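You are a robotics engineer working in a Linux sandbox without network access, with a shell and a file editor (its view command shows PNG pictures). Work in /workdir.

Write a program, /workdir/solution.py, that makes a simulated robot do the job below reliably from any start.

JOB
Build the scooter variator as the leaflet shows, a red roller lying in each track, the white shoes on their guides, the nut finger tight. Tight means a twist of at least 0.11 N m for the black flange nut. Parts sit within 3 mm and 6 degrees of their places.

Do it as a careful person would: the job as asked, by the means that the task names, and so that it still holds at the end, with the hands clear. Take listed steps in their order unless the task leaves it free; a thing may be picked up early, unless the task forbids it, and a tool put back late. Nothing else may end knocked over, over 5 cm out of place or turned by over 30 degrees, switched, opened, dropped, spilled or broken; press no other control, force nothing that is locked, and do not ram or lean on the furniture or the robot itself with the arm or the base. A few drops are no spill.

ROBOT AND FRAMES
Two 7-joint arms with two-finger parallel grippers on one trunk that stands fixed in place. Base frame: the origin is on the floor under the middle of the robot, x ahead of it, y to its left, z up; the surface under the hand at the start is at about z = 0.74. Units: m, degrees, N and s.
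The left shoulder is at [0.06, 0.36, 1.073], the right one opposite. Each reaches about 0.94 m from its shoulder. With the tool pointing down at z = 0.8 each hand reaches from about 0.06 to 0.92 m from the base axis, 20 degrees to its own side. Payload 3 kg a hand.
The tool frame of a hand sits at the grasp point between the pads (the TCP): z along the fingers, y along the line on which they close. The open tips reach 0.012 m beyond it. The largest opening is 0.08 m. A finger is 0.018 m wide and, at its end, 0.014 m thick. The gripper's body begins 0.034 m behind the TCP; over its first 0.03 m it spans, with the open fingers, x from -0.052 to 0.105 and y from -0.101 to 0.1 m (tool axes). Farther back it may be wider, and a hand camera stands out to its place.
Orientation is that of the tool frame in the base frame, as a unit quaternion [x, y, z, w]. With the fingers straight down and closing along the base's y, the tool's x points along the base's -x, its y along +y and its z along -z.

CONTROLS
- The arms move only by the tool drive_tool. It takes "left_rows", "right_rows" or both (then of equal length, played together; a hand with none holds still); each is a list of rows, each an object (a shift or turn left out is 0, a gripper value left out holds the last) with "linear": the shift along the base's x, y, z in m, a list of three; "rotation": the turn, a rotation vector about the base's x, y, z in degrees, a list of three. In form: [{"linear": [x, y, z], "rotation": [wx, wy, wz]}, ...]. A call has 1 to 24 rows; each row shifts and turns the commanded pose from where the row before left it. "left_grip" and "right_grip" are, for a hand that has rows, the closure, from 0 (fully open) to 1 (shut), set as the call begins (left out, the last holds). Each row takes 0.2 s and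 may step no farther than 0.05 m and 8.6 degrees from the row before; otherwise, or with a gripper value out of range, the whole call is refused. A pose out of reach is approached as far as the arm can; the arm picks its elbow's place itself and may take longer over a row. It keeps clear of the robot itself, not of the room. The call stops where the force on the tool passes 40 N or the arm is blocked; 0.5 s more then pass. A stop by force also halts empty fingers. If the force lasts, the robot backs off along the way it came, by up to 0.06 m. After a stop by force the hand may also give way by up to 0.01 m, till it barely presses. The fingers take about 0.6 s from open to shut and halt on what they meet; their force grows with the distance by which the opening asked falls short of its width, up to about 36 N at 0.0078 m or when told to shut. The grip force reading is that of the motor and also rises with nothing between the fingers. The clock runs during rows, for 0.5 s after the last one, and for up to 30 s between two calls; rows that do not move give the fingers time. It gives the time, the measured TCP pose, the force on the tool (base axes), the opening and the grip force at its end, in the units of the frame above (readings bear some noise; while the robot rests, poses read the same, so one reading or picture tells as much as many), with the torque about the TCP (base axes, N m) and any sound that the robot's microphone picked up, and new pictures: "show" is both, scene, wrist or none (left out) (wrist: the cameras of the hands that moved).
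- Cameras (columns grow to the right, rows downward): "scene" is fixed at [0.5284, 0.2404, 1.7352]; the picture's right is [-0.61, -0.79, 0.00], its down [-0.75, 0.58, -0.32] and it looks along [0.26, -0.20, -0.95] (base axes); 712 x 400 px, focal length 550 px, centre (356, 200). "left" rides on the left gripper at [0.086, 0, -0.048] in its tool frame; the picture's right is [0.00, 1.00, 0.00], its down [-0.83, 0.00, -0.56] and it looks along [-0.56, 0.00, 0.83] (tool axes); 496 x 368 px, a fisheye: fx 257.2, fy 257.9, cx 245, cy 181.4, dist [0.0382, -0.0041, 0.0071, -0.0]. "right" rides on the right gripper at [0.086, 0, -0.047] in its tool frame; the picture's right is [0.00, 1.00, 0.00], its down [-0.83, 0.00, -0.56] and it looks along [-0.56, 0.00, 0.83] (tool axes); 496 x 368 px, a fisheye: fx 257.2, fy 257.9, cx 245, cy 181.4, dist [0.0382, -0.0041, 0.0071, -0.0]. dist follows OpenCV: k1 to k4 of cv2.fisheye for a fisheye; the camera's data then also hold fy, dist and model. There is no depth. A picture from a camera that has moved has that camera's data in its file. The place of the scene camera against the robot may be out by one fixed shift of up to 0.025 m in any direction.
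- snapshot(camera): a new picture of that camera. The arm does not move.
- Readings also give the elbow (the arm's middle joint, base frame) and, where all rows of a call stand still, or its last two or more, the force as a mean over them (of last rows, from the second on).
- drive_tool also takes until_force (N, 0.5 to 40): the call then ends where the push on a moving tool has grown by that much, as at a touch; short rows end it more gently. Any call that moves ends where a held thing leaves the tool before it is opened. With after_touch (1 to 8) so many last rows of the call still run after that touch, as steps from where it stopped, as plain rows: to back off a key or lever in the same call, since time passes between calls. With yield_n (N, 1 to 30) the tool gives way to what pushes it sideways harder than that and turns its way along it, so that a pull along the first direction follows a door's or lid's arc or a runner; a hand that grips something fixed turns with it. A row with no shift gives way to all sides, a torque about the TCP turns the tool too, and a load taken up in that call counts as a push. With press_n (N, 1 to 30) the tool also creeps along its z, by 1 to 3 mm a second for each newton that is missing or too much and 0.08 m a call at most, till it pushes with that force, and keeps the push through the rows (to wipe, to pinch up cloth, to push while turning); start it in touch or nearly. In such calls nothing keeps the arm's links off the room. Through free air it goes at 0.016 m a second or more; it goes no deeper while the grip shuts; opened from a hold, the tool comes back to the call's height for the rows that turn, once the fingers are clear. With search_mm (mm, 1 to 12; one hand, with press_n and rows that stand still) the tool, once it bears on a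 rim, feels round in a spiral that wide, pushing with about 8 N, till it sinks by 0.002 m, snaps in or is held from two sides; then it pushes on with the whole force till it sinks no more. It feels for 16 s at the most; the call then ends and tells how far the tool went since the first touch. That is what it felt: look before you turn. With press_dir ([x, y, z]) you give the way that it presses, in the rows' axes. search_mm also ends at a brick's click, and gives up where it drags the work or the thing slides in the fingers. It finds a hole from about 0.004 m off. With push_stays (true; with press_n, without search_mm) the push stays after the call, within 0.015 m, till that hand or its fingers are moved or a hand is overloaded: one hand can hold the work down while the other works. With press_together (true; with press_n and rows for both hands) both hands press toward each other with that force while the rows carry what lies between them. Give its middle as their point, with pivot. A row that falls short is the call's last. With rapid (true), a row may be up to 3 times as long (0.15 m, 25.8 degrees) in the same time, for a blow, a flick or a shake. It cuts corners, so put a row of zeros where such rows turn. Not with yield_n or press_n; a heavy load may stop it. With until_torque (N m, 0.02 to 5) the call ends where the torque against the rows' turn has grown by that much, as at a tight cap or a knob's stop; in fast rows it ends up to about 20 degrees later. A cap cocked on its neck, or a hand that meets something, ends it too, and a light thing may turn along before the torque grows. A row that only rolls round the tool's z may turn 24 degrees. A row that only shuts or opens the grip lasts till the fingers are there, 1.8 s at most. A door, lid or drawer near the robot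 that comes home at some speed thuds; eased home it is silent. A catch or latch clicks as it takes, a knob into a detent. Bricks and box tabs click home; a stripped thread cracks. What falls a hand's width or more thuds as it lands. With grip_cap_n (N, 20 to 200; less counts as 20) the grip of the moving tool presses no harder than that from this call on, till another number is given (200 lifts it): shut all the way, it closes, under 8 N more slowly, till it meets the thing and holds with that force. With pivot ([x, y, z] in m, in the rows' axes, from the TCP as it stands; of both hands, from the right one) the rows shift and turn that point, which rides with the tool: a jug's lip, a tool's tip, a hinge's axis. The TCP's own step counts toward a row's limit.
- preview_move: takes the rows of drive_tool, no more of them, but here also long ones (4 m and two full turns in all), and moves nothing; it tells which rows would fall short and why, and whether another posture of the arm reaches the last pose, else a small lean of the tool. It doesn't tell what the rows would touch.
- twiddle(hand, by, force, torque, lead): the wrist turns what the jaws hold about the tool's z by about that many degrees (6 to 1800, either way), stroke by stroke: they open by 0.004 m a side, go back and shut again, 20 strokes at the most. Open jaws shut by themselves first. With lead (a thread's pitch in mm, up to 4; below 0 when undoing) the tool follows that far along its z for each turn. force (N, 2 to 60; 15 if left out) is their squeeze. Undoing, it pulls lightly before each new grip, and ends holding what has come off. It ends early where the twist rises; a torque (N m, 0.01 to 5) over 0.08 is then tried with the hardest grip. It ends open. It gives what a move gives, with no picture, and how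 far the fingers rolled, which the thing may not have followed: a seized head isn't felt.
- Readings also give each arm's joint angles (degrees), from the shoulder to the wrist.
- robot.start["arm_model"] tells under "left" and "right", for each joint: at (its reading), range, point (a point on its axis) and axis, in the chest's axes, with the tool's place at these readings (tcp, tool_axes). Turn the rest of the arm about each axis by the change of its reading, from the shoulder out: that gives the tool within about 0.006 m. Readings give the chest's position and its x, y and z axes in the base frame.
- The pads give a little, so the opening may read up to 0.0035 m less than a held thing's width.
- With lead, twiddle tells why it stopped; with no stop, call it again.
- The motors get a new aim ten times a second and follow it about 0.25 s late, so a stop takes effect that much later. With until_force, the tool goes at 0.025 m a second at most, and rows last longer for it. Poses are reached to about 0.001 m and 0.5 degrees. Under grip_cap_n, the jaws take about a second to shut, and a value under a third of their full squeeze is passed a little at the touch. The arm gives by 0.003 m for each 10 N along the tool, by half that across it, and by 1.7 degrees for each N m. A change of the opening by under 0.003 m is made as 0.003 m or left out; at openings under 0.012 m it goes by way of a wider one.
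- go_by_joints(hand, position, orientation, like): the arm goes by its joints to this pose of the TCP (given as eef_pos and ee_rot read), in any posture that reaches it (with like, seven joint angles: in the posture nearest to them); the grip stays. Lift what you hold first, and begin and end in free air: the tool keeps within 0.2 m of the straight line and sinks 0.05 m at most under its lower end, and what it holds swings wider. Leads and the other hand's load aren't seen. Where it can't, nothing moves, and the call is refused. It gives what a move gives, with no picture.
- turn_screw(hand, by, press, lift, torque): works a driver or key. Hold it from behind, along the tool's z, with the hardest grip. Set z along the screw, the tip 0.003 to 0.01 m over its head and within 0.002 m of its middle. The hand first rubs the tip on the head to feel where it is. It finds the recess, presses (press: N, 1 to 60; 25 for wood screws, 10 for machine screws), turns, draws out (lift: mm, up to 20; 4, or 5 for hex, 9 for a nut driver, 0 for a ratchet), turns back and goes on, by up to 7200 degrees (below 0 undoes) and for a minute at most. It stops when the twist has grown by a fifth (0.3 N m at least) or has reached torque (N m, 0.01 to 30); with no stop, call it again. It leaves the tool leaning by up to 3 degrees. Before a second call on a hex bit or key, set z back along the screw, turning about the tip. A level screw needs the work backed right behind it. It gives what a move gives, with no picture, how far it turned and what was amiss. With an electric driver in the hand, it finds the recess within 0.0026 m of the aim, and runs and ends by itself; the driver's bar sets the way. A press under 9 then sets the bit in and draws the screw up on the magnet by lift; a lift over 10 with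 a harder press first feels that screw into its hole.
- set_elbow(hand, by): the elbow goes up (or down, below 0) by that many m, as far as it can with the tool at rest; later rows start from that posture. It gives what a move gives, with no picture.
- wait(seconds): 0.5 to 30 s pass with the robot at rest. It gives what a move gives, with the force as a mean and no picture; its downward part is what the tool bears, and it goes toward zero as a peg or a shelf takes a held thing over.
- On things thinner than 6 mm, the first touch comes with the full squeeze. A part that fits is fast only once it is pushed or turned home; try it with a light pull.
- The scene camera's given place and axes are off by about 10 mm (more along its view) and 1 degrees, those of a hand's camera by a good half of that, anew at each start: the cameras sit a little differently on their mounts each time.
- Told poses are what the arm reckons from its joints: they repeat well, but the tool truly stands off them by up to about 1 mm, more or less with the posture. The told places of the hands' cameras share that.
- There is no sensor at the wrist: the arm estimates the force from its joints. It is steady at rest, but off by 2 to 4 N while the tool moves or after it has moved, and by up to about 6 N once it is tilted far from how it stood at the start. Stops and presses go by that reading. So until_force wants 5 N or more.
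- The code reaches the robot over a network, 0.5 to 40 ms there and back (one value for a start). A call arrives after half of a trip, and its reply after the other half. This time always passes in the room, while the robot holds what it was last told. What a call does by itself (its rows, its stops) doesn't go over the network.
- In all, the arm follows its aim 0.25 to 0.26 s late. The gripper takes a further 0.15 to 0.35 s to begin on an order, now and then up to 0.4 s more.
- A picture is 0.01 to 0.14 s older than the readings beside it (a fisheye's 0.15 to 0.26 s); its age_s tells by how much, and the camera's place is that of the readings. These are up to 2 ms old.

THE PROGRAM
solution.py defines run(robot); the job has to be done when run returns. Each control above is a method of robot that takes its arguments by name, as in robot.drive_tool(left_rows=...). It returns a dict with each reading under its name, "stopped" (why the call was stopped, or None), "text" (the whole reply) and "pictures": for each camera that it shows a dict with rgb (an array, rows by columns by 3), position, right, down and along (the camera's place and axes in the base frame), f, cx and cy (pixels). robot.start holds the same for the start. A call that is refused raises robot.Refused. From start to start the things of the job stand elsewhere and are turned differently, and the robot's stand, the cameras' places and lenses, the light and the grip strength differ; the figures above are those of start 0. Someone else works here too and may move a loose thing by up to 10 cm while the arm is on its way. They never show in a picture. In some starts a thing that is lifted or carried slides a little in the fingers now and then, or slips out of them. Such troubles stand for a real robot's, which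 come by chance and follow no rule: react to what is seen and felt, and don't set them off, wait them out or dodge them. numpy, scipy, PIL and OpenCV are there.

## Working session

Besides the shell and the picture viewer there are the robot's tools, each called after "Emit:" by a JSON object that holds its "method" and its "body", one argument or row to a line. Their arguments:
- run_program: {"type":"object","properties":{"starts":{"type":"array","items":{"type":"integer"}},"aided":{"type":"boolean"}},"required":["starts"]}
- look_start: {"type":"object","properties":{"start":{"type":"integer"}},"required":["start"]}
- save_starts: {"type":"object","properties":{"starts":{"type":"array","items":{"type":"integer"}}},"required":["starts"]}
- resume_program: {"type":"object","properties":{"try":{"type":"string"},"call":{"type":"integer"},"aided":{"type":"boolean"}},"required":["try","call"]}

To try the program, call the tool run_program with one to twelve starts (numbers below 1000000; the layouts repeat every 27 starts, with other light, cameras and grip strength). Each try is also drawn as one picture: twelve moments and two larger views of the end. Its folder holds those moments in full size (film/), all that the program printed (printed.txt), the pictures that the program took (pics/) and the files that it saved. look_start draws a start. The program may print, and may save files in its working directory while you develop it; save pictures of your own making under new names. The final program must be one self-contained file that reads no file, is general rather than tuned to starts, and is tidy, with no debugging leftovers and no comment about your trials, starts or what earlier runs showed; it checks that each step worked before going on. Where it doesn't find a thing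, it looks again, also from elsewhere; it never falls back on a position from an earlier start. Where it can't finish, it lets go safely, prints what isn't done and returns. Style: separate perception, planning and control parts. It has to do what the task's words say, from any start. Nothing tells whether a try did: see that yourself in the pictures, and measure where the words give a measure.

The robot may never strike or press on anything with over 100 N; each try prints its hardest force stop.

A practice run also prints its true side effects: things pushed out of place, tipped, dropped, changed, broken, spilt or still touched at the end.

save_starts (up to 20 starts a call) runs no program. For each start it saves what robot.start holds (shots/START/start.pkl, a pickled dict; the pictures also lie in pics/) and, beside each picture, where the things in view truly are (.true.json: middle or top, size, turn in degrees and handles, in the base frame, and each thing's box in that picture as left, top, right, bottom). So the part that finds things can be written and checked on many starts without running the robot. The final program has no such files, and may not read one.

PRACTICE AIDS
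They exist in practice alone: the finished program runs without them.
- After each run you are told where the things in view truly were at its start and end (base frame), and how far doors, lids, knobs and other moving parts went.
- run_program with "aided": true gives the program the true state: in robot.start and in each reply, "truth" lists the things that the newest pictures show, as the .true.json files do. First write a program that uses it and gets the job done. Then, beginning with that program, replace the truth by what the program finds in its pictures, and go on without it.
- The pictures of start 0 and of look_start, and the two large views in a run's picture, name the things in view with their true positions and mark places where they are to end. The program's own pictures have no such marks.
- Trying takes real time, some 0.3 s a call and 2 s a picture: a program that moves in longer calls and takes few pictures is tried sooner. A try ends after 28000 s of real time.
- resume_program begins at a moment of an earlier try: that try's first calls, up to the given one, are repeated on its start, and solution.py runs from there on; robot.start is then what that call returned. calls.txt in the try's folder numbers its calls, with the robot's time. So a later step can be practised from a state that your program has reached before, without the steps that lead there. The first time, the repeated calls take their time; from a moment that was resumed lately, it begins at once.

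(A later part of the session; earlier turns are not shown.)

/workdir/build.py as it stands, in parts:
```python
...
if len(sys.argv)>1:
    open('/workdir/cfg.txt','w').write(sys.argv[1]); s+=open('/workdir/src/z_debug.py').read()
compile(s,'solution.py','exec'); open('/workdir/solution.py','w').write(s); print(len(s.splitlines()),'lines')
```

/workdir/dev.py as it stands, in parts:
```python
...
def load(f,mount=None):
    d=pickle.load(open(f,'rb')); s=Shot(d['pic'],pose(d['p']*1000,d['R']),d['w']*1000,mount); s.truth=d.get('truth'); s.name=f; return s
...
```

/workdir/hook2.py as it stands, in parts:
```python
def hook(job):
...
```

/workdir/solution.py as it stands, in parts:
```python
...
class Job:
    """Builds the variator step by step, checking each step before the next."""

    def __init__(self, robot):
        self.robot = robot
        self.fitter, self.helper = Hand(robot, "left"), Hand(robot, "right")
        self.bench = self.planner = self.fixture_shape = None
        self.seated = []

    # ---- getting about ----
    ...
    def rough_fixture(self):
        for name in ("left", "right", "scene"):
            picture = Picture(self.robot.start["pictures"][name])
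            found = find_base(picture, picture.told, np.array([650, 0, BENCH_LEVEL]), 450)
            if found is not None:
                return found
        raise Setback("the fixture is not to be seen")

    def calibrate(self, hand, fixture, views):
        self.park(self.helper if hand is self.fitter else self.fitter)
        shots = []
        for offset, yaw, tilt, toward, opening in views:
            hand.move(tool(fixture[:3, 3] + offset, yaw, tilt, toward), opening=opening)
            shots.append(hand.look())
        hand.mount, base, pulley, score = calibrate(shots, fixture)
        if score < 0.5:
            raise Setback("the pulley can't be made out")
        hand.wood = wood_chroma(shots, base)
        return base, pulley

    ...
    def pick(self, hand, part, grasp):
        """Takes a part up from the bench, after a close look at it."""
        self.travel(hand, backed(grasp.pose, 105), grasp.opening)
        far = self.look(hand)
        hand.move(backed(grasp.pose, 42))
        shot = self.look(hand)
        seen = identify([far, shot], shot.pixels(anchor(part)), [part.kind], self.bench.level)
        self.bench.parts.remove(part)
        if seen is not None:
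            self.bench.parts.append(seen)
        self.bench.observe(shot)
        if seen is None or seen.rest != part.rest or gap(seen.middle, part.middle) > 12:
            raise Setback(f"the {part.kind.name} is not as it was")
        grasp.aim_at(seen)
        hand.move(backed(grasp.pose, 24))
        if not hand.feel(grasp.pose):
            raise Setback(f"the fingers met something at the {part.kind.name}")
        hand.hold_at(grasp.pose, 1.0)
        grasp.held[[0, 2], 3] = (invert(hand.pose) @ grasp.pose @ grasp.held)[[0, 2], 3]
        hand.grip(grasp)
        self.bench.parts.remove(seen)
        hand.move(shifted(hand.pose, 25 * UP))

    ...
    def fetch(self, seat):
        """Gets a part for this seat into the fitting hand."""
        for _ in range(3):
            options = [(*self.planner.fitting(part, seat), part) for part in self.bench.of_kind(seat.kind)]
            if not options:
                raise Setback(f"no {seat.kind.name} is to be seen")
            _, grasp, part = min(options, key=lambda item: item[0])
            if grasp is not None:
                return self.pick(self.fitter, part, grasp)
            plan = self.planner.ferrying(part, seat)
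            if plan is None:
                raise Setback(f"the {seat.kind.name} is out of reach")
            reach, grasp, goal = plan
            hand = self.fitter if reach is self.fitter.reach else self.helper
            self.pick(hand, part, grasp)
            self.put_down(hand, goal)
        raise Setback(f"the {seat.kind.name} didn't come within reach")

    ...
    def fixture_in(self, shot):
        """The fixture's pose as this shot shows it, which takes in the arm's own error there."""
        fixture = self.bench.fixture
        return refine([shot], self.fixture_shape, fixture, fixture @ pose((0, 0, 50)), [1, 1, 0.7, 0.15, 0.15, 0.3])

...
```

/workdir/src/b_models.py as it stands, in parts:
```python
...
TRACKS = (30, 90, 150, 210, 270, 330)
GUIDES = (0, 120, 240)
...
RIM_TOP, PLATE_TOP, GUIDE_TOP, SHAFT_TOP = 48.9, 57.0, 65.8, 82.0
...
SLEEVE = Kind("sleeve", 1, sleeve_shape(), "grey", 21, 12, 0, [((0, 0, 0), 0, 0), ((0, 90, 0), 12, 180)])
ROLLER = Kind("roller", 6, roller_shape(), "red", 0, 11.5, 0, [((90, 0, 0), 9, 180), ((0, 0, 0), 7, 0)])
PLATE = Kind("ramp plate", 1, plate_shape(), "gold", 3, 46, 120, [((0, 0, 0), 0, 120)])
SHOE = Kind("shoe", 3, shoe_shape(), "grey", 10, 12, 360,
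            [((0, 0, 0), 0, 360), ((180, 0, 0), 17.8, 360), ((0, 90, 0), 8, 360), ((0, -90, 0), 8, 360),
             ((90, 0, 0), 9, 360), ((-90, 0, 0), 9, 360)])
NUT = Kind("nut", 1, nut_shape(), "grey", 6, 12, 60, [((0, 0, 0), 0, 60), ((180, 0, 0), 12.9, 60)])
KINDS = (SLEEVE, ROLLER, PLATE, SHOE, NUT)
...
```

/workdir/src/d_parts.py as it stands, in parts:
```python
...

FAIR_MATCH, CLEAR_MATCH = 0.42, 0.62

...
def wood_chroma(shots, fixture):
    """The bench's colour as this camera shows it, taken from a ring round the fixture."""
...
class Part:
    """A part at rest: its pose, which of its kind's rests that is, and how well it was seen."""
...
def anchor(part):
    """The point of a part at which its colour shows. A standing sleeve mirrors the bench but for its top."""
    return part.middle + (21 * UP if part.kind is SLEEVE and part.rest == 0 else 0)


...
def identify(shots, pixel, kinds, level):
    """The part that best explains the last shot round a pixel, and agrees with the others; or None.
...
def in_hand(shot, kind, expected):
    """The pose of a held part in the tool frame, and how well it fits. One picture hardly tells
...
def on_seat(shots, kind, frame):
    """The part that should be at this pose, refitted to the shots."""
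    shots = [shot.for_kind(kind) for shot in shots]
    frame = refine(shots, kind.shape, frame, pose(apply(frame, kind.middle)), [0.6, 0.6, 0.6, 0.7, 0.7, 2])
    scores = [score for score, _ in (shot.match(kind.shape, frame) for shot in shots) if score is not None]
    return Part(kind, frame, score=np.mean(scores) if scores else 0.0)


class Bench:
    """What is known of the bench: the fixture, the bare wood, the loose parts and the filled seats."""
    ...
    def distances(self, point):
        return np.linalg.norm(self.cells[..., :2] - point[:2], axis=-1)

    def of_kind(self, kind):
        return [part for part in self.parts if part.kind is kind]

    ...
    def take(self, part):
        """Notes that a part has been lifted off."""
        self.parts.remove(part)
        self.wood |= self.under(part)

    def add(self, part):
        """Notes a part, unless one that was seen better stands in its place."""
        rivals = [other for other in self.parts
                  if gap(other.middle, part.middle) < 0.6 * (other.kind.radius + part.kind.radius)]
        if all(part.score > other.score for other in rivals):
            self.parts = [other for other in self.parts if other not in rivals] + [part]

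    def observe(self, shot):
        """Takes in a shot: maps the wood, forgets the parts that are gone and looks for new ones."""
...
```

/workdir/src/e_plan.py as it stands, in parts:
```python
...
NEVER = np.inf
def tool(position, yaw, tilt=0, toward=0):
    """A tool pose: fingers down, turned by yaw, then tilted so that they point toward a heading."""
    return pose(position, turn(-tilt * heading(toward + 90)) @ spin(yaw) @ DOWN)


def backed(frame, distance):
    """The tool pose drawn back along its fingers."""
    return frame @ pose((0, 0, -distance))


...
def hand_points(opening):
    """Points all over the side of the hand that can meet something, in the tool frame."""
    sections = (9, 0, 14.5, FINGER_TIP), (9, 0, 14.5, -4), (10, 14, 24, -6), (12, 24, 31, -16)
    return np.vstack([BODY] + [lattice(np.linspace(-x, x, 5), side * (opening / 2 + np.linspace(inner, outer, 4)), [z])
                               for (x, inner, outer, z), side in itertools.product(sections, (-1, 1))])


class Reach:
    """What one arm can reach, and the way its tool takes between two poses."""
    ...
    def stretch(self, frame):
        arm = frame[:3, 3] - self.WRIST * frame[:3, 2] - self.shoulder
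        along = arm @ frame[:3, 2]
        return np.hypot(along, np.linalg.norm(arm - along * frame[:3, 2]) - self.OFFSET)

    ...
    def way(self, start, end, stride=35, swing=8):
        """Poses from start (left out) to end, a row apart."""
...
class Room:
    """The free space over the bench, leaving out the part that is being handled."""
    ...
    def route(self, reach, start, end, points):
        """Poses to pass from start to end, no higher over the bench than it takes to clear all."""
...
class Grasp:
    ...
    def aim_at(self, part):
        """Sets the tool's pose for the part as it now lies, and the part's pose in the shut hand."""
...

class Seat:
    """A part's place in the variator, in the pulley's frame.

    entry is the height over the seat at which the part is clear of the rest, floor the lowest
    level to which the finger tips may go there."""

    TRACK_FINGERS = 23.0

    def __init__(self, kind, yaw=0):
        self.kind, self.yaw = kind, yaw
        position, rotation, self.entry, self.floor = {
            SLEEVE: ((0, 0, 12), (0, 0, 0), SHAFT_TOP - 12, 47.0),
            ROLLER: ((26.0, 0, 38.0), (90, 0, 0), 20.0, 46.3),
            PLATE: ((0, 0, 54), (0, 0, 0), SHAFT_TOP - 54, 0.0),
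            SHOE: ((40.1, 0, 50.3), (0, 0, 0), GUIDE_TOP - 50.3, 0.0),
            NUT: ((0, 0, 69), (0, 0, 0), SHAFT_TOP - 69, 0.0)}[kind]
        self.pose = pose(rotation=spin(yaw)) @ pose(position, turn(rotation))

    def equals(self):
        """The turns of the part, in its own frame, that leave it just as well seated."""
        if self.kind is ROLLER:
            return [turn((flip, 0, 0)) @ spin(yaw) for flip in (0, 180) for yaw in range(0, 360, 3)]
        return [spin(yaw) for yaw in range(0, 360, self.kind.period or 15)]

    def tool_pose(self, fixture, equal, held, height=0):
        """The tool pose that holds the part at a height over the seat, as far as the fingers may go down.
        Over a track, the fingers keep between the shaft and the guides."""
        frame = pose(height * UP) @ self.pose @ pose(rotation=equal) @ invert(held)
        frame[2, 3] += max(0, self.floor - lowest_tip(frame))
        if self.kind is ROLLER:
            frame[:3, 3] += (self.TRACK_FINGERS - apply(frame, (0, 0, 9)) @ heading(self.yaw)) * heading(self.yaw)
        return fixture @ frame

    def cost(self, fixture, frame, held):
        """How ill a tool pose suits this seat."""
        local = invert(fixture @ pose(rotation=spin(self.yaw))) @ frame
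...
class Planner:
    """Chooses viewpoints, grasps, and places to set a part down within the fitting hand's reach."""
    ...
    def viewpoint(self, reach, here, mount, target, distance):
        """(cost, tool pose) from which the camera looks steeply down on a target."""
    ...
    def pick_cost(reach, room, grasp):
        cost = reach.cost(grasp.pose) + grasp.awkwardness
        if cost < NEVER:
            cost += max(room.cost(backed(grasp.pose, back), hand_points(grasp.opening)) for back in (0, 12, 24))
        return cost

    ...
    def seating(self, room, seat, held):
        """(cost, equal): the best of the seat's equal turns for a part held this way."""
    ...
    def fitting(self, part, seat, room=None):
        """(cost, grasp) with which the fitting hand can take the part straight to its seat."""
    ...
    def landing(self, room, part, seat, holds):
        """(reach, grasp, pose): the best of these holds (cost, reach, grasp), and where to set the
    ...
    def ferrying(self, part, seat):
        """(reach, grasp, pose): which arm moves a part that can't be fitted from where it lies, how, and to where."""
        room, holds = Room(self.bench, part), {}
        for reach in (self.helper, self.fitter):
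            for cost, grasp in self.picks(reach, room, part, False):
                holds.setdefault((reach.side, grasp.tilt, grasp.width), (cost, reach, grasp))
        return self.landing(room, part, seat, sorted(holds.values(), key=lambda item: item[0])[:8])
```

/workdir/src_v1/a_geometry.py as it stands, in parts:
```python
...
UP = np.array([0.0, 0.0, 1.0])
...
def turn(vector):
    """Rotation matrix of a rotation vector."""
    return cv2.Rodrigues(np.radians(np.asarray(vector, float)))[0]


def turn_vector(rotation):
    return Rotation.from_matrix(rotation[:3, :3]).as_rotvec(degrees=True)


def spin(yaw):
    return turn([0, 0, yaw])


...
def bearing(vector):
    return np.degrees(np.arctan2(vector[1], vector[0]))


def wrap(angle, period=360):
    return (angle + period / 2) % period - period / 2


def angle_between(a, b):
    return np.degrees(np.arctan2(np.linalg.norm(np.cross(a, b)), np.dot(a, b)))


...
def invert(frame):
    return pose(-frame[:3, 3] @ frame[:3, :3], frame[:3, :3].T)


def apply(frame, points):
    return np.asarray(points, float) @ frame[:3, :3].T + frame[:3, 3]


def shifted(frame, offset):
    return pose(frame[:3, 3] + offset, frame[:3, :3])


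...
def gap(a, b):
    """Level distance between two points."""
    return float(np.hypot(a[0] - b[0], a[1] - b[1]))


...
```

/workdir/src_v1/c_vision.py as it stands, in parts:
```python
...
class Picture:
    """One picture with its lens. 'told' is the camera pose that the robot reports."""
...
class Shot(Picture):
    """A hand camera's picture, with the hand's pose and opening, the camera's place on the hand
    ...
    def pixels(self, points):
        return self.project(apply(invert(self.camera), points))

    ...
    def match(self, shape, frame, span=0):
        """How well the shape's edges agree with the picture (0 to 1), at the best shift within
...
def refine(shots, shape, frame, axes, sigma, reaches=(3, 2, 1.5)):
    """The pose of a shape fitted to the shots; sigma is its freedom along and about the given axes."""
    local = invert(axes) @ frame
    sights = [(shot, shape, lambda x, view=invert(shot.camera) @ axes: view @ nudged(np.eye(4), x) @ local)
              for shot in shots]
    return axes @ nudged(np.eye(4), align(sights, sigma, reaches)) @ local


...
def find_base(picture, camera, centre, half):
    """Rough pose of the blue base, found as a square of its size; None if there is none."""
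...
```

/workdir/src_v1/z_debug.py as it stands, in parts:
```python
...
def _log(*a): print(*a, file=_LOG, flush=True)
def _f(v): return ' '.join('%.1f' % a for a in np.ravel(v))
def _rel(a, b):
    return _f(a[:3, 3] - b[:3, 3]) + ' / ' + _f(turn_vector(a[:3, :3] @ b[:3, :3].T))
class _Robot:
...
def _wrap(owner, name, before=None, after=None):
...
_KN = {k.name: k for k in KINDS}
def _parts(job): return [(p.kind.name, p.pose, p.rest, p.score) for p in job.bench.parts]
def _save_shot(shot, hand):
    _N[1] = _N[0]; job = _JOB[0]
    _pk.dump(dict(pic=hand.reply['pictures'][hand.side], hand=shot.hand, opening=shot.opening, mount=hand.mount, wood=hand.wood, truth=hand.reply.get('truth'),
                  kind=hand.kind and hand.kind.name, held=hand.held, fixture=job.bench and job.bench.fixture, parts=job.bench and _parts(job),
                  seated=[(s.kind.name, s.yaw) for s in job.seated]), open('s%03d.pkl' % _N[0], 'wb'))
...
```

```bash
cd /workdir; cat > src/f_control.py <<'E'

# ======================================================================================
# Control: one hand
# ======================================================================================


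class Setback(Exception):
    """A step didn't work this time."""


class Hand:
    """Moves one arm, works its fingers and takes its camera's pictures.

    While it holds a part, grasp is the way it took it and held the part's pose in the tool frame."""

    SPAN = 80.0
    STILL = {"linear": [0, 0, 0]}

    def __init__(self, robot, side):
        self.robot, self.side, self.reply = robot, side, robot.start
        self.reach = Reach(side, 1000 * np.array(robot.start["chest position"]))
        self.told_mount = invert(self.pose) @ Picture(robot.start["pictures"][side]).told
        self.mount = self.wood = None
        self.grasp = self.held = self.held_width = None

    def _read(self, name):
        return np.array(self.reply[f"{self.side}_{name}"], float)

    @property
    def pose(self):
        return pose(1000 * self._read("eef_pos"), Rotation.from_quat(self._read("ee_rot")).as_matrix())

    @property
    def opening(self):
        return 1000 * float(self._read("gripper_width"))

    @property
    def points(self):
        """Points on the hand and on what it holds, in the tool frame."""
        own = hand_points(round(self.opening))
        return np.vstack([own, apply(self.held, self.grasp.kind.shape.points)]) if self.grasp else own

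    def drive(self, rows, opening=None, **options):
        """One call of the drive; returns why it stopped short, if it did."""
        if opening is not None:
            options[f"{self.side}_grip"] = float(np.clip(1 - opening / self.SPAN, 0, 1))
        self.reply = self.robot.drive_tool(**{f"{self.side}_rows": rows}, **options)
        stopped = self.reply["stopped"] or ""
        if self.grasp and (self.opening < self.held_width - 3 or "left the tool" in stopped):
            name, self.grasp = self.grasp.kind.name, None
            raise Setback(f"the {name} slipped out of the fingers")
        return stopped

    def rows(self, frames, stride):
        rows, here = [], self.pose
        for frame in frames:
            if np.linalg.norm(frame - here) > 1e-6:
                for there in self.reach.way(here, frame, stride):
                    rows.append({"linear": ((there[:3, 3] - here[:3, 3]) / 1000).tolist(),
                                 "rotation": turn_vector(there[:3, :3] @ here[:3, :3].T).tolist()})
                    here = there
        return rows + [self.STILL]

    def move(self, *frames, opening=None):
        """Goes through free air by way of these poses; gently, with a part in hand."""
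        rows = self.rows(frames, 20 if self.grasp else 40)
        for first in range(0, len(rows), 24):
            if self.drive(rows[first:first + 24], opening):
                raise Setback(f"the {self.side} hand was stopped on its way")
        if np.linalg.norm(self.pose[:3, 3] - frames[-1][:3, 3]) > 8:
            raise Setback(f"the {self.side} hand fell short of its aim")

    def rise(self, height):
        self.move(shifted(self.pose, height * UP))

    def hold_at(self, frame, within=0.6):
        """Goes to a pose nearby and trims what the arm is off by."""
        for _ in range(2):
            if np.linalg.norm(self.pose[:3, 3] - frame[:3, 3]) < within and np.linalg.norm(
                    turn_vector(self.pose[:3, :3] @ frame[:3, :3].T)) < 0.6:
                break
            self.move(frame)

    def feel(self, frame, force=8, stride=5):
        """Goes slowly to a pose; returns whether it got there without a touch."""
        stride = max(stride, np.linalg.norm(frame[:3, 3] - self.pose[:3, 3]) / 20)
        rows = self.rows([frame], stride)
        return not any(self.drive(rows[first:first + 24], until_force=force) for first in range(0, len(rows), 24))

    def search(self, width, force=10):
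        """Presses the held part down, feeling round for the way in."""
        self.drive([self.STILL] * 2, press_n=force, search_mm=width, press_dir=[0, 0, -1])

    def set_opening(self, opening):
        self.grasp = None
        self.drive([self.STILL] * 3, opening)

    def grip(self, grasp, held):
        """Shuts the fingers on a part; the opening tells whether they have it."""
        self.drive([self.STILL] * 4, 0)
        if not grasp.width - 2.5 < self.opening < grasp.width + 0.7:
            raise Setback(f"the fingers missed the {grasp.kind.name}")
        self.grasp, self.held, self.held_width = grasp, held, self.opening

    def look(self):
        self.drive([self.STILL], show="wrist")
        data = self.reply["pictures"][self.side]
        return Shot(data, Picture(data).told @ invert(self.told_mount), self.opening, self.mount, self.wood)

    def twiddle(self, by, torque, lead):
        """Turns what is between the fingers and lets it go; returns whether it came to turn that hard."""
        self.grasp = None
        self.reply = self.robot.twiddle(hand=self.side, by=by, force=20, torque=torque, lead=lead)
        return any(word in (self.reply["stopped"] or "") for word in ("torque asked", "too hard"))
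E
cat > src/g_task.py <<'E'

# ======================================================================================
# The job
# ======================================================================================

BENCH_LEVEL = 740.0
THREAD_PITCH, NUT_TORQUE = 1.25, 0.3
STEPS = ([Seat(SLEEVE)], [Seat(ROLLER, yaw) for yaw in TRACKS], [Seat(PLATE)],
         [Seat(SHOE, yaw) for yaw in GUIDES], [Seat(NUT)])


class Job:
    """Builds the variator step by step, checking each step before the next."""

    ATTEMPTS = 12

    def __init__(self, robot):
        self.robot = robot
        self.fitter, self.helper = Hand(robot, "left"), Hand(robot, "right")
        self.busy = self.fitter
        self.bench = self.planner = None

    # ---- getting about ----

    def park(self, hand):
        shoulder = hand.reach.shoulder
        goal = tool(shoulder + (440, np.sign(shoulder[1]) * 60, -70), 0)
        if np.linalg.norm(hand.pose - goal) > 5:
            hand.move(shifted(hand.pose, max(0, BENCH_LEVEL + 170 - hand.pose[2, 3]) * UP), goal)

    def make_way_for(self, hand):
        self.park(self.helper if hand is self.fitter else self.fitter)
        self.busy = hand

    def travel(self, hand, goal, opening=None):
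        self.make_way_for(hand)
        hand.move(*Room(self.bench).route(hand.reach, hand.pose, goal, hand.points), opening=opening)

    # ---- looking ----

    def look(self, hand):
        shot = hand.look()
        shot.blockers.append((self.bench.shape, self.bench.fixture))
        shot.blockers += [(seat.kind.shape, self.bench.fixture @ seat.pose) for seat in self.bench.seated]
        if hand.grasp:
            shot.blockers.append((hand.grasp.kind.shape, shot.hand @ hand.held))
        return shot

    def look_down_on(self, target, distance):
        """A shot from above, by whichever hand gets there more easily."""
        views = [(*self.planner.viewpoint(hand.reach, hand.pose, hand.mount, target, distance), hand)
                 for hand in (self.fitter, self.helper)]
        _, frame, hand = min(views, key=lambda view: view[0])
        if frame is None:
            return None
        self.travel(hand, frame, Hand.SPAN)
        return self.look(hand)

    def fixture_in(self, shot):
        """The fixture's pose as this shot shows it, which takes in the arm's own error there."""
        fixture = self.bench.fixture
        return refine([shot], self.bench.shape, fixture, fixture @ pose((0, 0, 50)), [1, 1, 0.7, 0.15, 0.15, 0.3])

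    def trued(self, shot):
        """The shot with its pose corrected, so that it shows the fixture where that is known to be."""
        shot.hand = self.bench.fixture @ invert(self.fixture_in(shot)) @ shot.hand
        return shot

    def top_view(self):
        return self.trued(self.look_down_on(apply(self.bench.fixture, RIM_TOP * UP), 160))

    def rough_fixture(self):
        for name in ("left", "right", "scene"):
            picture = Picture(self.robot.start["pictures"][name])
            found = find_base(picture, picture.told, np.array([650, 0, BENCH_LEVEL]), 450)
            if found is not None:
                return found
        raise Setback("the fixture is not to be seen")

    def calibrate(self, hand, fixture, views):
        self.make_way_for(hand)
        shots = []
        for offset, yaw, tilt, toward, opening in views:
            hand.move(tool(fixture[:3, 3] + offset, yaw, tilt, toward), opening=opening)
            shots.append(hand.look())
        hand.mount, base, pulley, score = calibrate(shots, fixture)
        if score < 0.5:
            raise Setback("the pulley can't be made out")
        hand.wood = wood_chroma(shots, base)
        return base, pulley

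    def learn_scene(self):
        rough = self.rough_fixture()
        rough, _ = self.calibrate(self.helper, rough, [
            ((-35, -20, 140), 10, 13, 30, 80), ((-35, -20, 140), 100, 15, 30, 20),
            ((-25, -10, 130), 160, 17, 30, 48), ((-15, -5, 120), 210, 30, 30, 80)])
        base, pulley = self.calibrate(self.fitter, rough, [
            ((-10, 2, 120), 80, 0, 0, 80), ((-10, 2, 120), -10, 0, 0, 48), ((-10, 2, 120), -100, 0, 0, 80),
            ((-10, 2, 120), -190, 0, 0, 20), ((-20, 8, 120), -200, 30, -20, 80)])
        self.bench = Bench(pose(pulley[:3, 3], spin(bearing(pulley[:3, 0]))), base)
        self.planner = Planner(self.bench, self.fitter.reach, self.helper.reach)
        self.survey()

    def survey(self):
        centre = self.bench.fixture[:3, 3]
        for hand, offset, tilt, toward in ((self.fitter, (-45, 260, 170), 30, 0), (self.fitter, (-165, 140, 170), 20, 0),
                                           (self.helper, (-65, -140, 150), 30, 20), (self.helper, (-35, -310, 150), 30, 0),
                                           (self.helper, (-125, -260, 210), 25, 0)):
            self.make_way_for(hand)
            high = shifted(hand.pose, max(0, centre[2] + 150 - hand.pose[2, 3]) * UP)
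            hand.move(high, tool(centre + offset, 180 + toward, tilt, toward), opening=Hand.SPAN)
            self.bench.observe(self.look(hand))

    def look_for(self, kind):
        """Goes over the bench, nearest places first, until a part of this kind is known."""
        centre = self.bench.fixture[:3, 3]
        places = [centre + (x, y, 0) for x in (-140, 90) for y in (-440, -280, -120, 0, 120, 280)]
        for distance in (260, 190):
            for place in sorted(places, key=lambda place: gap(place, self.busy.pose[:3, 3])):
                if self.bench.of_kind(kind):
                    return
                shot = self.look_down_on(place, distance)
                if shot is not None:
                    self.bench.observe(shot)
        if not self.bench.of_kind(kind):
            raise Setback(f"no {kind.name} is to be seen")

    # ---- taking up and setting down ----

    def locate(self, hand, part, grasp):
        """Comes up to a part and measures it from two distances."""
        self.travel(hand, backed(grasp.pose, 105), grasp.opening)
        far = self.look(hand)
        hand.move(backed(grasp.pose, 42))
        near = self.look(hand)
        alike = [kind for kind in KINDS if kind.tint == part.kind.tint]
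        seen = identify([far, near], near.pixels(anchor(part)), alike, self.bench.level)
        self.bench.parts.remove(part)
        if seen is not None:
            self.bench.add(seen)
        self.bench.observe(near)
        if seen not in self.bench.parts or (seen.kind, seen.rest) != (part.kind, part.rest) or gap(seen.middle, part.middle) > 12:
            raise Setback(f"the {part.kind.name} is not as it was")
        return seen

    def pick(self, hand, part, grasp):
        part = self.locate(hand, part, grasp)
        grasp.aim_at(part)
        if self.planner.pick_cost(hand.reach, Room(self.bench, part), grasp) == NEVER:
            raise Setback(f"the {part.kind.name} has to be taken another way")
        hand.move(backed(grasp.pose, 24))
        if not hand.feel(grasp.pose):
            raise Setback(f"the fingers met something at the {part.kind.name}")
        hand.hold_at(grasp.pose, 1.0)
        held = grasp.held.copy()
        held[[0, 2], 3] = (invert(hand.pose) @ grasp.pose @ held)[[0, 2], 3]
        hand.grip(grasp, held)
        self.bench.take(part)
        hand.rise(18)

    def put_down(self, hand, goal):
        kind, frame = hand.grasp.kind, goal @ invert(hand.grasp.held)
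        self.travel(hand, shifted(frame, 16 * UP))
        hand.feel(shifted(frame, -4 * UP), 6, 2.5)
        hand.set_opening(hand.opening + 12)
        self.bench.add(Part(kind, goal))
        hand.move(backed(hand.pose, 30))

    def fetch(self, seat):
        """Gets a part for this seat into the fitting hand, by way of a nearer place if need be."""
        for _ in range(4):
            self.look_for(seat.kind)
            options = [(*self.planner.fitting(part, seat), part) for part in self.bench.of_kind(seat.kind)]
            _, grasp, part = min(options, key=lambda option: (option[2].score < SURE_MATCH, option[0], -option[2].score))
            if grasp is not None:
                return self.pick(self.fitter, part, grasp)
            plan = self.planner.ferrying(part, seat)
            if plan is None:
                self.bench.parts.remove(part)
                raise Setback(f"the {seat.kind.name} is out of reach")
            reach, grasp, goal = plan
            hand = self.fitter if reach is self.fitter.reach else self.helper
            self.pick(hand, part, grasp)
            self.put_down(hand, goal)
        raise Setback(f"the {seat.kind.name} didn't come within reach")

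    # ---- fitting ----

    def sight(self):
        """Measures how the part sits in the fingers now; returns the fixture's pose as seen with it."""
        hand = self.fitter
        shot = self.look(hand)
        held, score = in_hand(shot, hand.grasp.kind, hand.held)
        if score > FAIR_MATCH:
            hand.held = held
        elif score > 0:
            raise Setback(f"the {hand.grasp.kind.name} has shifted in the fingers")
        return self.fixture_in(shot)

    def approach(self, seat):
        """Brings the held part over its seat; returns the seat's turn that it is aimed at, and the fixture."""
        hand, fixture = self.fitter, self.bench.fixture
        for looked in (False, True, True, True):
            _, equal = self.planner.seating(Room(self.bench), seat, hand.held)
            if equal is None:
                break
            frame = seat.tool_pose(fixture, equal, hand.held, seat.entry + 20)
            if looked and np.linalg.norm(turn_vector(frame @ invert(hand.pose))) < 16:
                return equal, fixture
            self.travel(hand, frame)
            fixture = self.sight()
        raise Setback(f"the {seat.kind.name} sits badly in the fingers")

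    def press_down(self, frame, slack):
        """Lowers the held part to a tool pose, feeling for the way where it catches; returns whether it got there."""
        hand = self.fitter
        for searching in (False, True, False, True, False):
            if searching:
                hand.search(2)
                frame = pose((*hand.pose[:2, 3], frame[2, 3]), frame[:3, :3])
            else:
                hand.feel(frame, 7)
            if hand.pose[2, 3] < frame[2, 3] + slack:
                return True
        return False

    def lower(self, seat, equal, fixture):
        """Lowers the held part into its seat, with a look before each narrow; returns whether it got there."""
        hand = self.fitter
        for height in seat.narrows:
            if not self.press_down(seat.tool_pose(fixture, equal, hand.held, height + 6), 2):
                return False
            fixture = self.sight()
            hand.hold_at(seat.tool_pose(fixture, equal, hand.held, height + 3))
        return self.press_down(seat.tool_pose(fixture, equal, hand.held, seat.depth), seat.slack)

    def screw_down(self):
        """Runs the nut down its thread until it has twice come to turn hard."""
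        tight = 0
        for _ in range(7):
            tight = tight + 1 if self.fitter.twiddle(1800, NUT_TORQUE, THREAD_PITCH) else 0
            if tight == 2:
                return
        raise Setback("the nut doesn't come tight")

    def check(self, seat, shots):
        """The part on a seat as the shots show it, and whether it sits right."""
        frame = self.bench.fixture @ seat.pose
        part = on_seat(shots, seat.kind, frame)
        return part, part.score > FAIR_MATCH and seat.holds(invert(self.bench.fixture) @ part.pose)

    def insert(self, seat):
        hand = self.fitter
        for _ in range(3):
            equal, fixture = self.approach(seat)
            if self.lower(seat, equal, fixture):
                break
            hand.feel(shifted(hand.pose, (seat.entry + 20) * UP), 20)
        else:
            raise Setback(f"the {seat.kind.name} doesn't go in")
        width = hand.held_width
        if seat.kind is NUT:
            self.screw_down()
        hand.set_opening(width + 6)
        hand.rise(45)
        hand.set_opening(50)
        self.bench.seated.append(seat)
        shots = [self.trued(self.look(hand))]
        part, good = self.check(seat, shots)
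        if not good or part.score < SURE_MATCH:
            part, good = self.check(seat, shots + [self.top_view()])
        if not good:
            self.bench.seated.remove(seat)
            raise Setback(f"the {seat.kind.name} doesn't sit right")

    # ---- the whole ----

    def let_go(self, seat):
        """Sets down what the busy hand holds, and draws it back."""
        hand = self.busy
        if hand.grasp:
            hand.rise(max(0, self.bench.level + 110 - hand.pose[2, 3]))
            part = Part(hand.grasp.kind, hand.pose @ hand.held)
            plan = self.planner.landing(Room(self.bench), part, seat, [(0, hand.reach, hand.grasp)])
            if plan is None:
                raise Setback(f"there is no room to set the {part.kind.name} down")
            return self.put_down(hand, plan[2])
        hand.set_opening(max(hand.opening + 6, 24))
        hand.move(backed(hand.pose, 30))

    def recover(self, seat):
        place = self.busy.pose[:3, 3] * (1, 1, 0) + self.bench.level * UP
        self.let_go(seat)
        shot = self.look_down_on(place, 230)
        if shot is not None:
            self.bench.observe(shot)

    def fit(self, seat):
        for attempt in range(self.ATTEMPTS):
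            try:
                if attempt:
                    self.recover(seat)
                self.fetch(seat)
                return self.insert(seat)
            except Setback as setback:
                print(f"Setback: {setback}.")
        raise Setback(f"the {seat.kind.name} could not be fitted")

    def run(self):
        if self.bench is None:
            self.learn_scene()
        for seats in STEPS:
            for seat in seats:
                if seat not in self.bench.seated:
                    self.fit(seat)
            shot = self.top_view()
            for seat in seats:
                self.check(seat, [shot])
        self.park(self.fitter)
        self.park(self.helper)


def run(robot):
    Job(robot).run()
E
python - <<'E'
p='/workdir/src/e_plan.py'; s=open(p).read()
a=s.index('class Seat:'); b=s.index('    def equals(self):')
s=s[:a]+'''class Seat:
    """A part's place in the variator, in the pulley's frame.

    narrows are the heights over the seat at which the part has to be lined up with something, floor
    the lowest level to which the finger tips may go. The part is lowered toward the height depth,
    and is in if it comes within slack of that."""

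    TRACK_FINGERS = 23.0

    def __init__(self, kind, yaw=0):
        self.kind, self.yaw = kind, yaw
        position, rotation, self.narrows, self.floor, self.depth, self.slack = {
            SLEEVE: ((0, 0, 12), (0, 0, 0), (SHAFT_TOP - 12,), 47.0, -2.5, 6.0),
            ROLLER: ((26.0, 0, 38.0), (90, 0, 0), (20.0,), 46.3, 0.0, 1.3),
            PLATE: ((0, 0, 54), (0, 0, 0), (SHAFT_TOP - 54, GUIDE_TOP - 55), 0.0, -2.5, 5.5),
            SHOE: ((40.1, 0, 50.3), (0, 0, 0), (GUIDE_TOP - 50.3,), 0.0, -3.5, 6.0),
            NUT: ((0, 0, 69), (0, 0, 0), (SHAFT_TOP - 69,), 0.0, 6.0, 4.5)}[kind]
        self.pose = pose(rotation=spin(yaw)) @ pose(position, turn(rotation))
        self.entry = self.narrows[0]

    def holds(self, frame):
        """Whether a part at this pose sits right."""
        off = invert(self.pose) @ frame
        twist = abs(wrap(bearing(off[:3, 0]), self.kind.period)) if self.kind in (PLATE, SHOE) else 0
        return (np.linalg.norm(apply(off, self.kind.middle) - self.kind.middle) < 2.2
                and max(angle_between(off[:3, 2], UP), twist) < 5)

'''+s[b:]
open(p,'w').write(s)
p='/workdir/src/d_parts.py'; s=open(p).read()
s=s.replace("FAIR_MATCH, CLEAR_MATCH = 0.42, 0.62","FAIR_MATCH, SURE_MATCH, CLEAR_MATCH = 0.42, 0.55, 0.62")
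open(p,'w').write(s)

p='/workdir/src/z_debug.py'; s=open(p).read()
a=s.index('def _save_shot')
s=s[:a]+'''_TN = {'pulley sleeve': SLEEVE, 'ramp plate': PLATE, 'red roller weight': ROLLER, 'white guide shoe': SHOE, 'black flange nut': NUT}
def _truth(hand, kind, near):
    ts = [t for t in (hand.reply.get('truth') or []) if _TN.get(t['name']) is kind]
    if not ts: return ''
    t = min(ts, key=lambda t: np.linalg.norm(np.array(t['centre']) * 1e3 - near))
    return 'true ' + _f(np.array(t['centre']) * 1e3 - near) + ' yaw %d' % t['yaw']
def _seats(job): return [(s.kind.name, s.yaw) for s in job.bench.seated] if job.bench else []
def _save_shot(shot, hand):
    _N[1] = _N[0]; job = _JOB[0]
    _pk.dump(dict(pic=hand.reply['pictures'][hand.side], hand=shot.hand, opening=shot.opening, mount=hand.mount, wood=hand.wood, truth=hand.reply.get('truth'),
                  kind=hand.grasp and hand.grasp.kind.name, held=hand.held, fixture=job.bench and job.bench.fixture, base=job.bench and job.bench.base, parts=job.bench and _parts(job),
                  seated=_seats(job)), open('s%03d.pkl' % _N[0], 'wb'))
def _checkpoint(job, seat, tag='fit'):
    _log('===', tag, seat.kind.name, seat.yaw, 'call', _N[0], 'clock', job.robot.__dict__.get('last', {}).get('clock'))
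    _pk.dump(dict(hands=[(h.told_mount, h.mount, h.wood) for h in (job.fitter, job.helper)], fixture=job.bench.fixture, base=job.bench.base, seen=job.bench.seen, wood=job.bench.wood,
                  parts=_parts(job), seated=_seats(job), n=_N[0], busy=job.busy.side, tag=tag), open('cp%03d.pkl' % _N[0], 'wb'))
def _known(job): _log('known:', *['%s%s(%s)%.2f' % (p.kind.name[:3], p.rest or '', ','.join('%.0f' % v for v in p.middle), p.score) for p in job.bench.parts])
_wrap(Hand, 'look', after=_save_shot)
_wrap(Job, 'fit', before=_checkpoint)
_wrap(Job, 'recover', before=lambda job, seat: _checkpoint(job, seat, 'recover'), after=lambda r, job, *a: _known(job))
_wrap(Job, 'survey', after=lambda r, job: _known(job))
_wrap(Job, 'pick', before=lambda job, hand, part, g: _log('pick', hand.side, part.kind.name, part.rest, _f(part.middle), 'yaw %.0f tilt %d cant %d skew %d off %d stretch %.0f' % (g.yaw, g.tilt, g.cant, g.skew, g.offset, hand.reach.stretch(g.pose))))
_wrap(Job, 'fixture_in', after=lambda r, job, shot: _log(' fixture', _rel(r @ pose((0, 0, 50)), job.bench.fixture @ pose((0, 0, 50))), '%.2f' % (shot.match(job.bench.shape, r)[0] or 0)))
_wrap(Job, 'check', after=lambda r, job, seat, shots: _log(' check', seat.kind.name, seat.yaw, len(shots), r[1], '%.2f' % r[0].score, _rel(r[0].pose, job.bench.fixture @ seat.pose), _truth(job.busy, seat.kind, r[0].middle)))
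_wrap(globals(), 'in_hand', after=lambda r, shot, kind, e: _log(' in hand', _rel(r[0] @ pose(kind.middle), e @ pose(kind.middle)), '%.2f' % r[1], _truth(_JOB[0].busy, kind, apply(shot.hand @ r[0], kind.middle))))
_wrap(globals(), 'identify', after=lambda p, shots, *a: len(shots) > 1 and _log(' seen', *((p.kind.name, p.rest, _f(p.middle), '%.2f' % p.score, _truth(_JOB[0].busy, p.kind, p.middle)) if p else ('nothing',))))
_print = print
def print(*a, **k):
    if not k: _log('!!!', *a); a = ('#%d' % _N[0],) + a
    _print(*a, **k)
_JOB = [None]
def run(robot):
    robot = _Robot(robot); cfg = eval(open('/workdir/cfg.txt').read())
    cp = None
    if robot.start.get('clock', 0) > 0.5:
        cp = _pk.load(open('/workdir/' + cfg['cp'], 'rb')); _N[0] = cp['n']
        robot.start = dict(robot.start); robot.start['pictures'] = {s: robot._r.snapshot(camera=s)['pictures'][s] for s in ('left', 'right')}; _N[0] += 2
    job = _JOB[0] = Job(robot)
    if cp:
        for h, v in zip((job.fitter, job.helper), cp['hands']): h.told_mount, h.mount, h.wood = v
        job.bench = Bench(cp['fixture'], cp['base']); job.bench.seen, job.bench.wood = cp['seen'], cp['wood']
        job.bench.parts = [Part(_KN[n], *r) for n, *r in cp['parts']]
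        job.planner = Planner(job.bench, job.fitter.reach, job.helper.reach)
        job.bench.seated = [s for seats in STEPS for s in seats if (s.kind.name, s.yaw) in cp['seated']]
        job.busy = job.fitter if cp['busy'] == 'left' else job.helper
    if 'attempts' in cfg: Job.ATTEMPTS = cfg['attempts']
    if 'hook' in cfg: exec(open('/workdir/' + cfg['hook']).read(), globals()); hook(job)
    t0 = _time.time()
    try:
        if cp and cp['tag'] == 'recover': job.recover([s for seats in STEPS for s in seats if s not in job.bench.seated][0])
        job.run()
    except Exception: _log(_tb.format_exc()); _print(_tb.format_exc()[-200:])
    _log('end; real time %.0f' % (_time.time() - t0))
'''
open(p,'w').write(s)
E
python build.py "{'attempts':4}"
```

```text
1739 lines
```

Emit:
{"method": "run_program", "body": {
  "starts": [1,2],
  "aided": true
}}

```text
start 1: the program ran to its end; ended at 464 s after 206 calls; force stops 0; side effects: va roller1 is still touched; picture: runs/016_start1/film.png
truly, at the start (base frame, m): pulley sleeve middle [0.767, -0.12, 0.761], turned -127.0 degrees; ramp plate middle [0.901, -0.122, 0.747], turned -83.0 degrees; red roller weight middle [0.759, 0.351, 0.757], turned 90.0 degrees; red roller weight middle [0.755, 0.33, 0.757], turned -90.0 degrees; red roller weight middle [0.763, 0.304, 0.757], turned -90.0 degrees; red roller weight middle [0.851, 0.38, 0.757], turned -90.0 degrees; red roller weight middle [0.855, 0.33, 0.757], turned -90.0 degrees; red roller weight middle [0.855, 0.28, 0.757], turned -90.0 degrees; white guide shoe middle [0.691, -0.11, 0.749], turned 5.0 degrees; white guide shoe middle [0.72, -0.23, 0.749], turned 28.0 degrees; white guide shoe middle [0.653, -0.206, 0.749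], turned 24.0 degrees; black flange nut middle [0.793, -0.207, 0.746], turned -92.0 degrees
truly, at the end (base frame, m): pulley sleeve middle [0.785, 0.06, 0.773], turned -127.0 degrees; ramp plate middle [0.901, -0.122, 0.747], turned -83.0 degrees; red roller weight middle [0.769, 0.188, 0.749], turned 90.0 degrees; red roller weight middle [0.784, 0.032, 0.818], turned -90.0 degrees; red roller weight middle [0.808, 0.073, 0.778], turned -149.0 degrees; red roller weight middle [0.785, 0.086, 0.778], turned -90.0 degrees; red roller weight middle [0.763, 0.073, 0.778], turned -30.0 degrees; red roller weight middle [0.762, 0.047, 0.778], turned 29.0 degrees; white guide shoe middle [0.691, -0.11, 0.749], turned 5.0 degrees; white guide shoe middle [0.72, -0.23, 0.749], turned 28.0 degrees; white guide shoe middle [0.653, -0.206, 0.749], turned 24.0 degrees; black flange nut middle [0.793, -0.207, 0.746], turned -92.0 degrees; leaflet middle [1.071, 0.11, 0.873], turned -89.0 degrees; black damper rubber middle [0.685, -0.492, 0.754], turned -90.0 degrees; black damper rubber middle [0.685, -0.577, 0.754], turned -90.0 degrees; black damper rubber middle [0.81, -0.492, 0.754], turned -90.0 degrees
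#154 Setback: the roller has shifted in the fingers.
#171 Setback: the roller has shifted in the fingers.
#188 Setback: the roller has shifted in the fingers.
#206 Setback: the roller has shifted in the fingers.
n.py", line 1680, in new
    r = old(*a, **k)
  File "solution.py", line 1634, in fit
    raise Setback(f"the {seat.kind.name} could not be fitted")
<run_path>.Setback: the roller could not be fitted

start 2: the program ran to its end; ended at 147 s after 70 calls; force stops 0; side effects: none; picture: runs/016_start2/film.png
truly, at the start (base frame, m): pulley sleeve middle [0.683, -0.128, 0.761], turned -104.0 degrees; ramp plate middle [0.828, -0.126, 0.747], turned -90.0 degrees; red roller weight middle [0.755, 0.38, 0.757], turned -90.0 degrees; red roller weight middle [0.755, 0.33, 0.757], turned -90.0 degrees; red roller weight middle [0.754, 0.28, 0.757], turned -90.0 degrees; red roller weight middle [0.855, 0.38, 0.757], turned -90.0 degrees; red roller weight middle [0.857, 0.33, 0.757], turned -90.0 degrees; red roller weight middle [0.857, 0.287, 0.757], turned -87.0 degrees; white guide shoe middle [0.711, -0.201, 0.749], turned 17.0 degrees; white guide shoe middle [0.745, -0.123, 0.749], turned -2.0 degrees; white guide shoe middle [0.769, -0.292, 0.749], turned 3.0 degrees; black flange nut middle [0.712, -0.263, 0.746], turned -102.0 degrees; black damper rubber middle [0.685, -0.492, 0.754], turned -90.0 degrees
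truly, at the end (base frame, m): pulley sleeve middle [0.701, -0.025, 0.752], turned -117.0 degrees; ramp plate middle [0.828, -0.126, 0.747], turned -90.0 degrees; red roller weight middle [0.755, 0.38, 0.757], turned -90.0 degrees; red roller weight middle [0.755, 0.33, 0.757], turned -90.0 degrees; red roller weight middle [0.754, 0.28, 0.757], turned -90.0 degrees; red roller weight middle [0.855, 0.38, 0.757], turned -90.0 degrees; red roller weight middle [0.857, 0.33, 0.757], turned -90.0 degrees; red roller weight middle [0.857, 0.287, 0.757], turned -87.0 degrees; white guide shoe middle [0.711, -0.201, 0.749], turned 17.0 degrees; white guide shoe middle [0.745, -0.123, 0.749], turned -2.0 degrees; white guide shoe middle [0.769, -0.292, 0.749], turned 3.0 degrees; black flange nut middle [0.712, -0.263, 0.746], turned -102.0 degrees; black damper rubber middle [0.685, -0.492, 0.754], turned -90.0 degrees; black damper rubber middle [0.81, -0.492, 0.754], turned -90.0 degrees; black damper rubber middle [0.685, -0.577, 0.754], turned -90.0 degrees; black damper rubber middle [0.81, -0.577, 0.754], turned -90.0 degrees
#45 Setback: the sleeve slipped out of the fingers.
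#54 Setback: the sleeve is not as it was.
#62 Setback: the sleeve is not as it was.
#70 Setback: the sleeve is not as it was.
n.py", line 1680, in new
    r = old(*a, **k)
  File "solution.py", line 1634, in fit
    raise Setback(f"the {seat.kind.name} could not be fitted")
<run_path>.Setback: the sleeve could not be fitted
```

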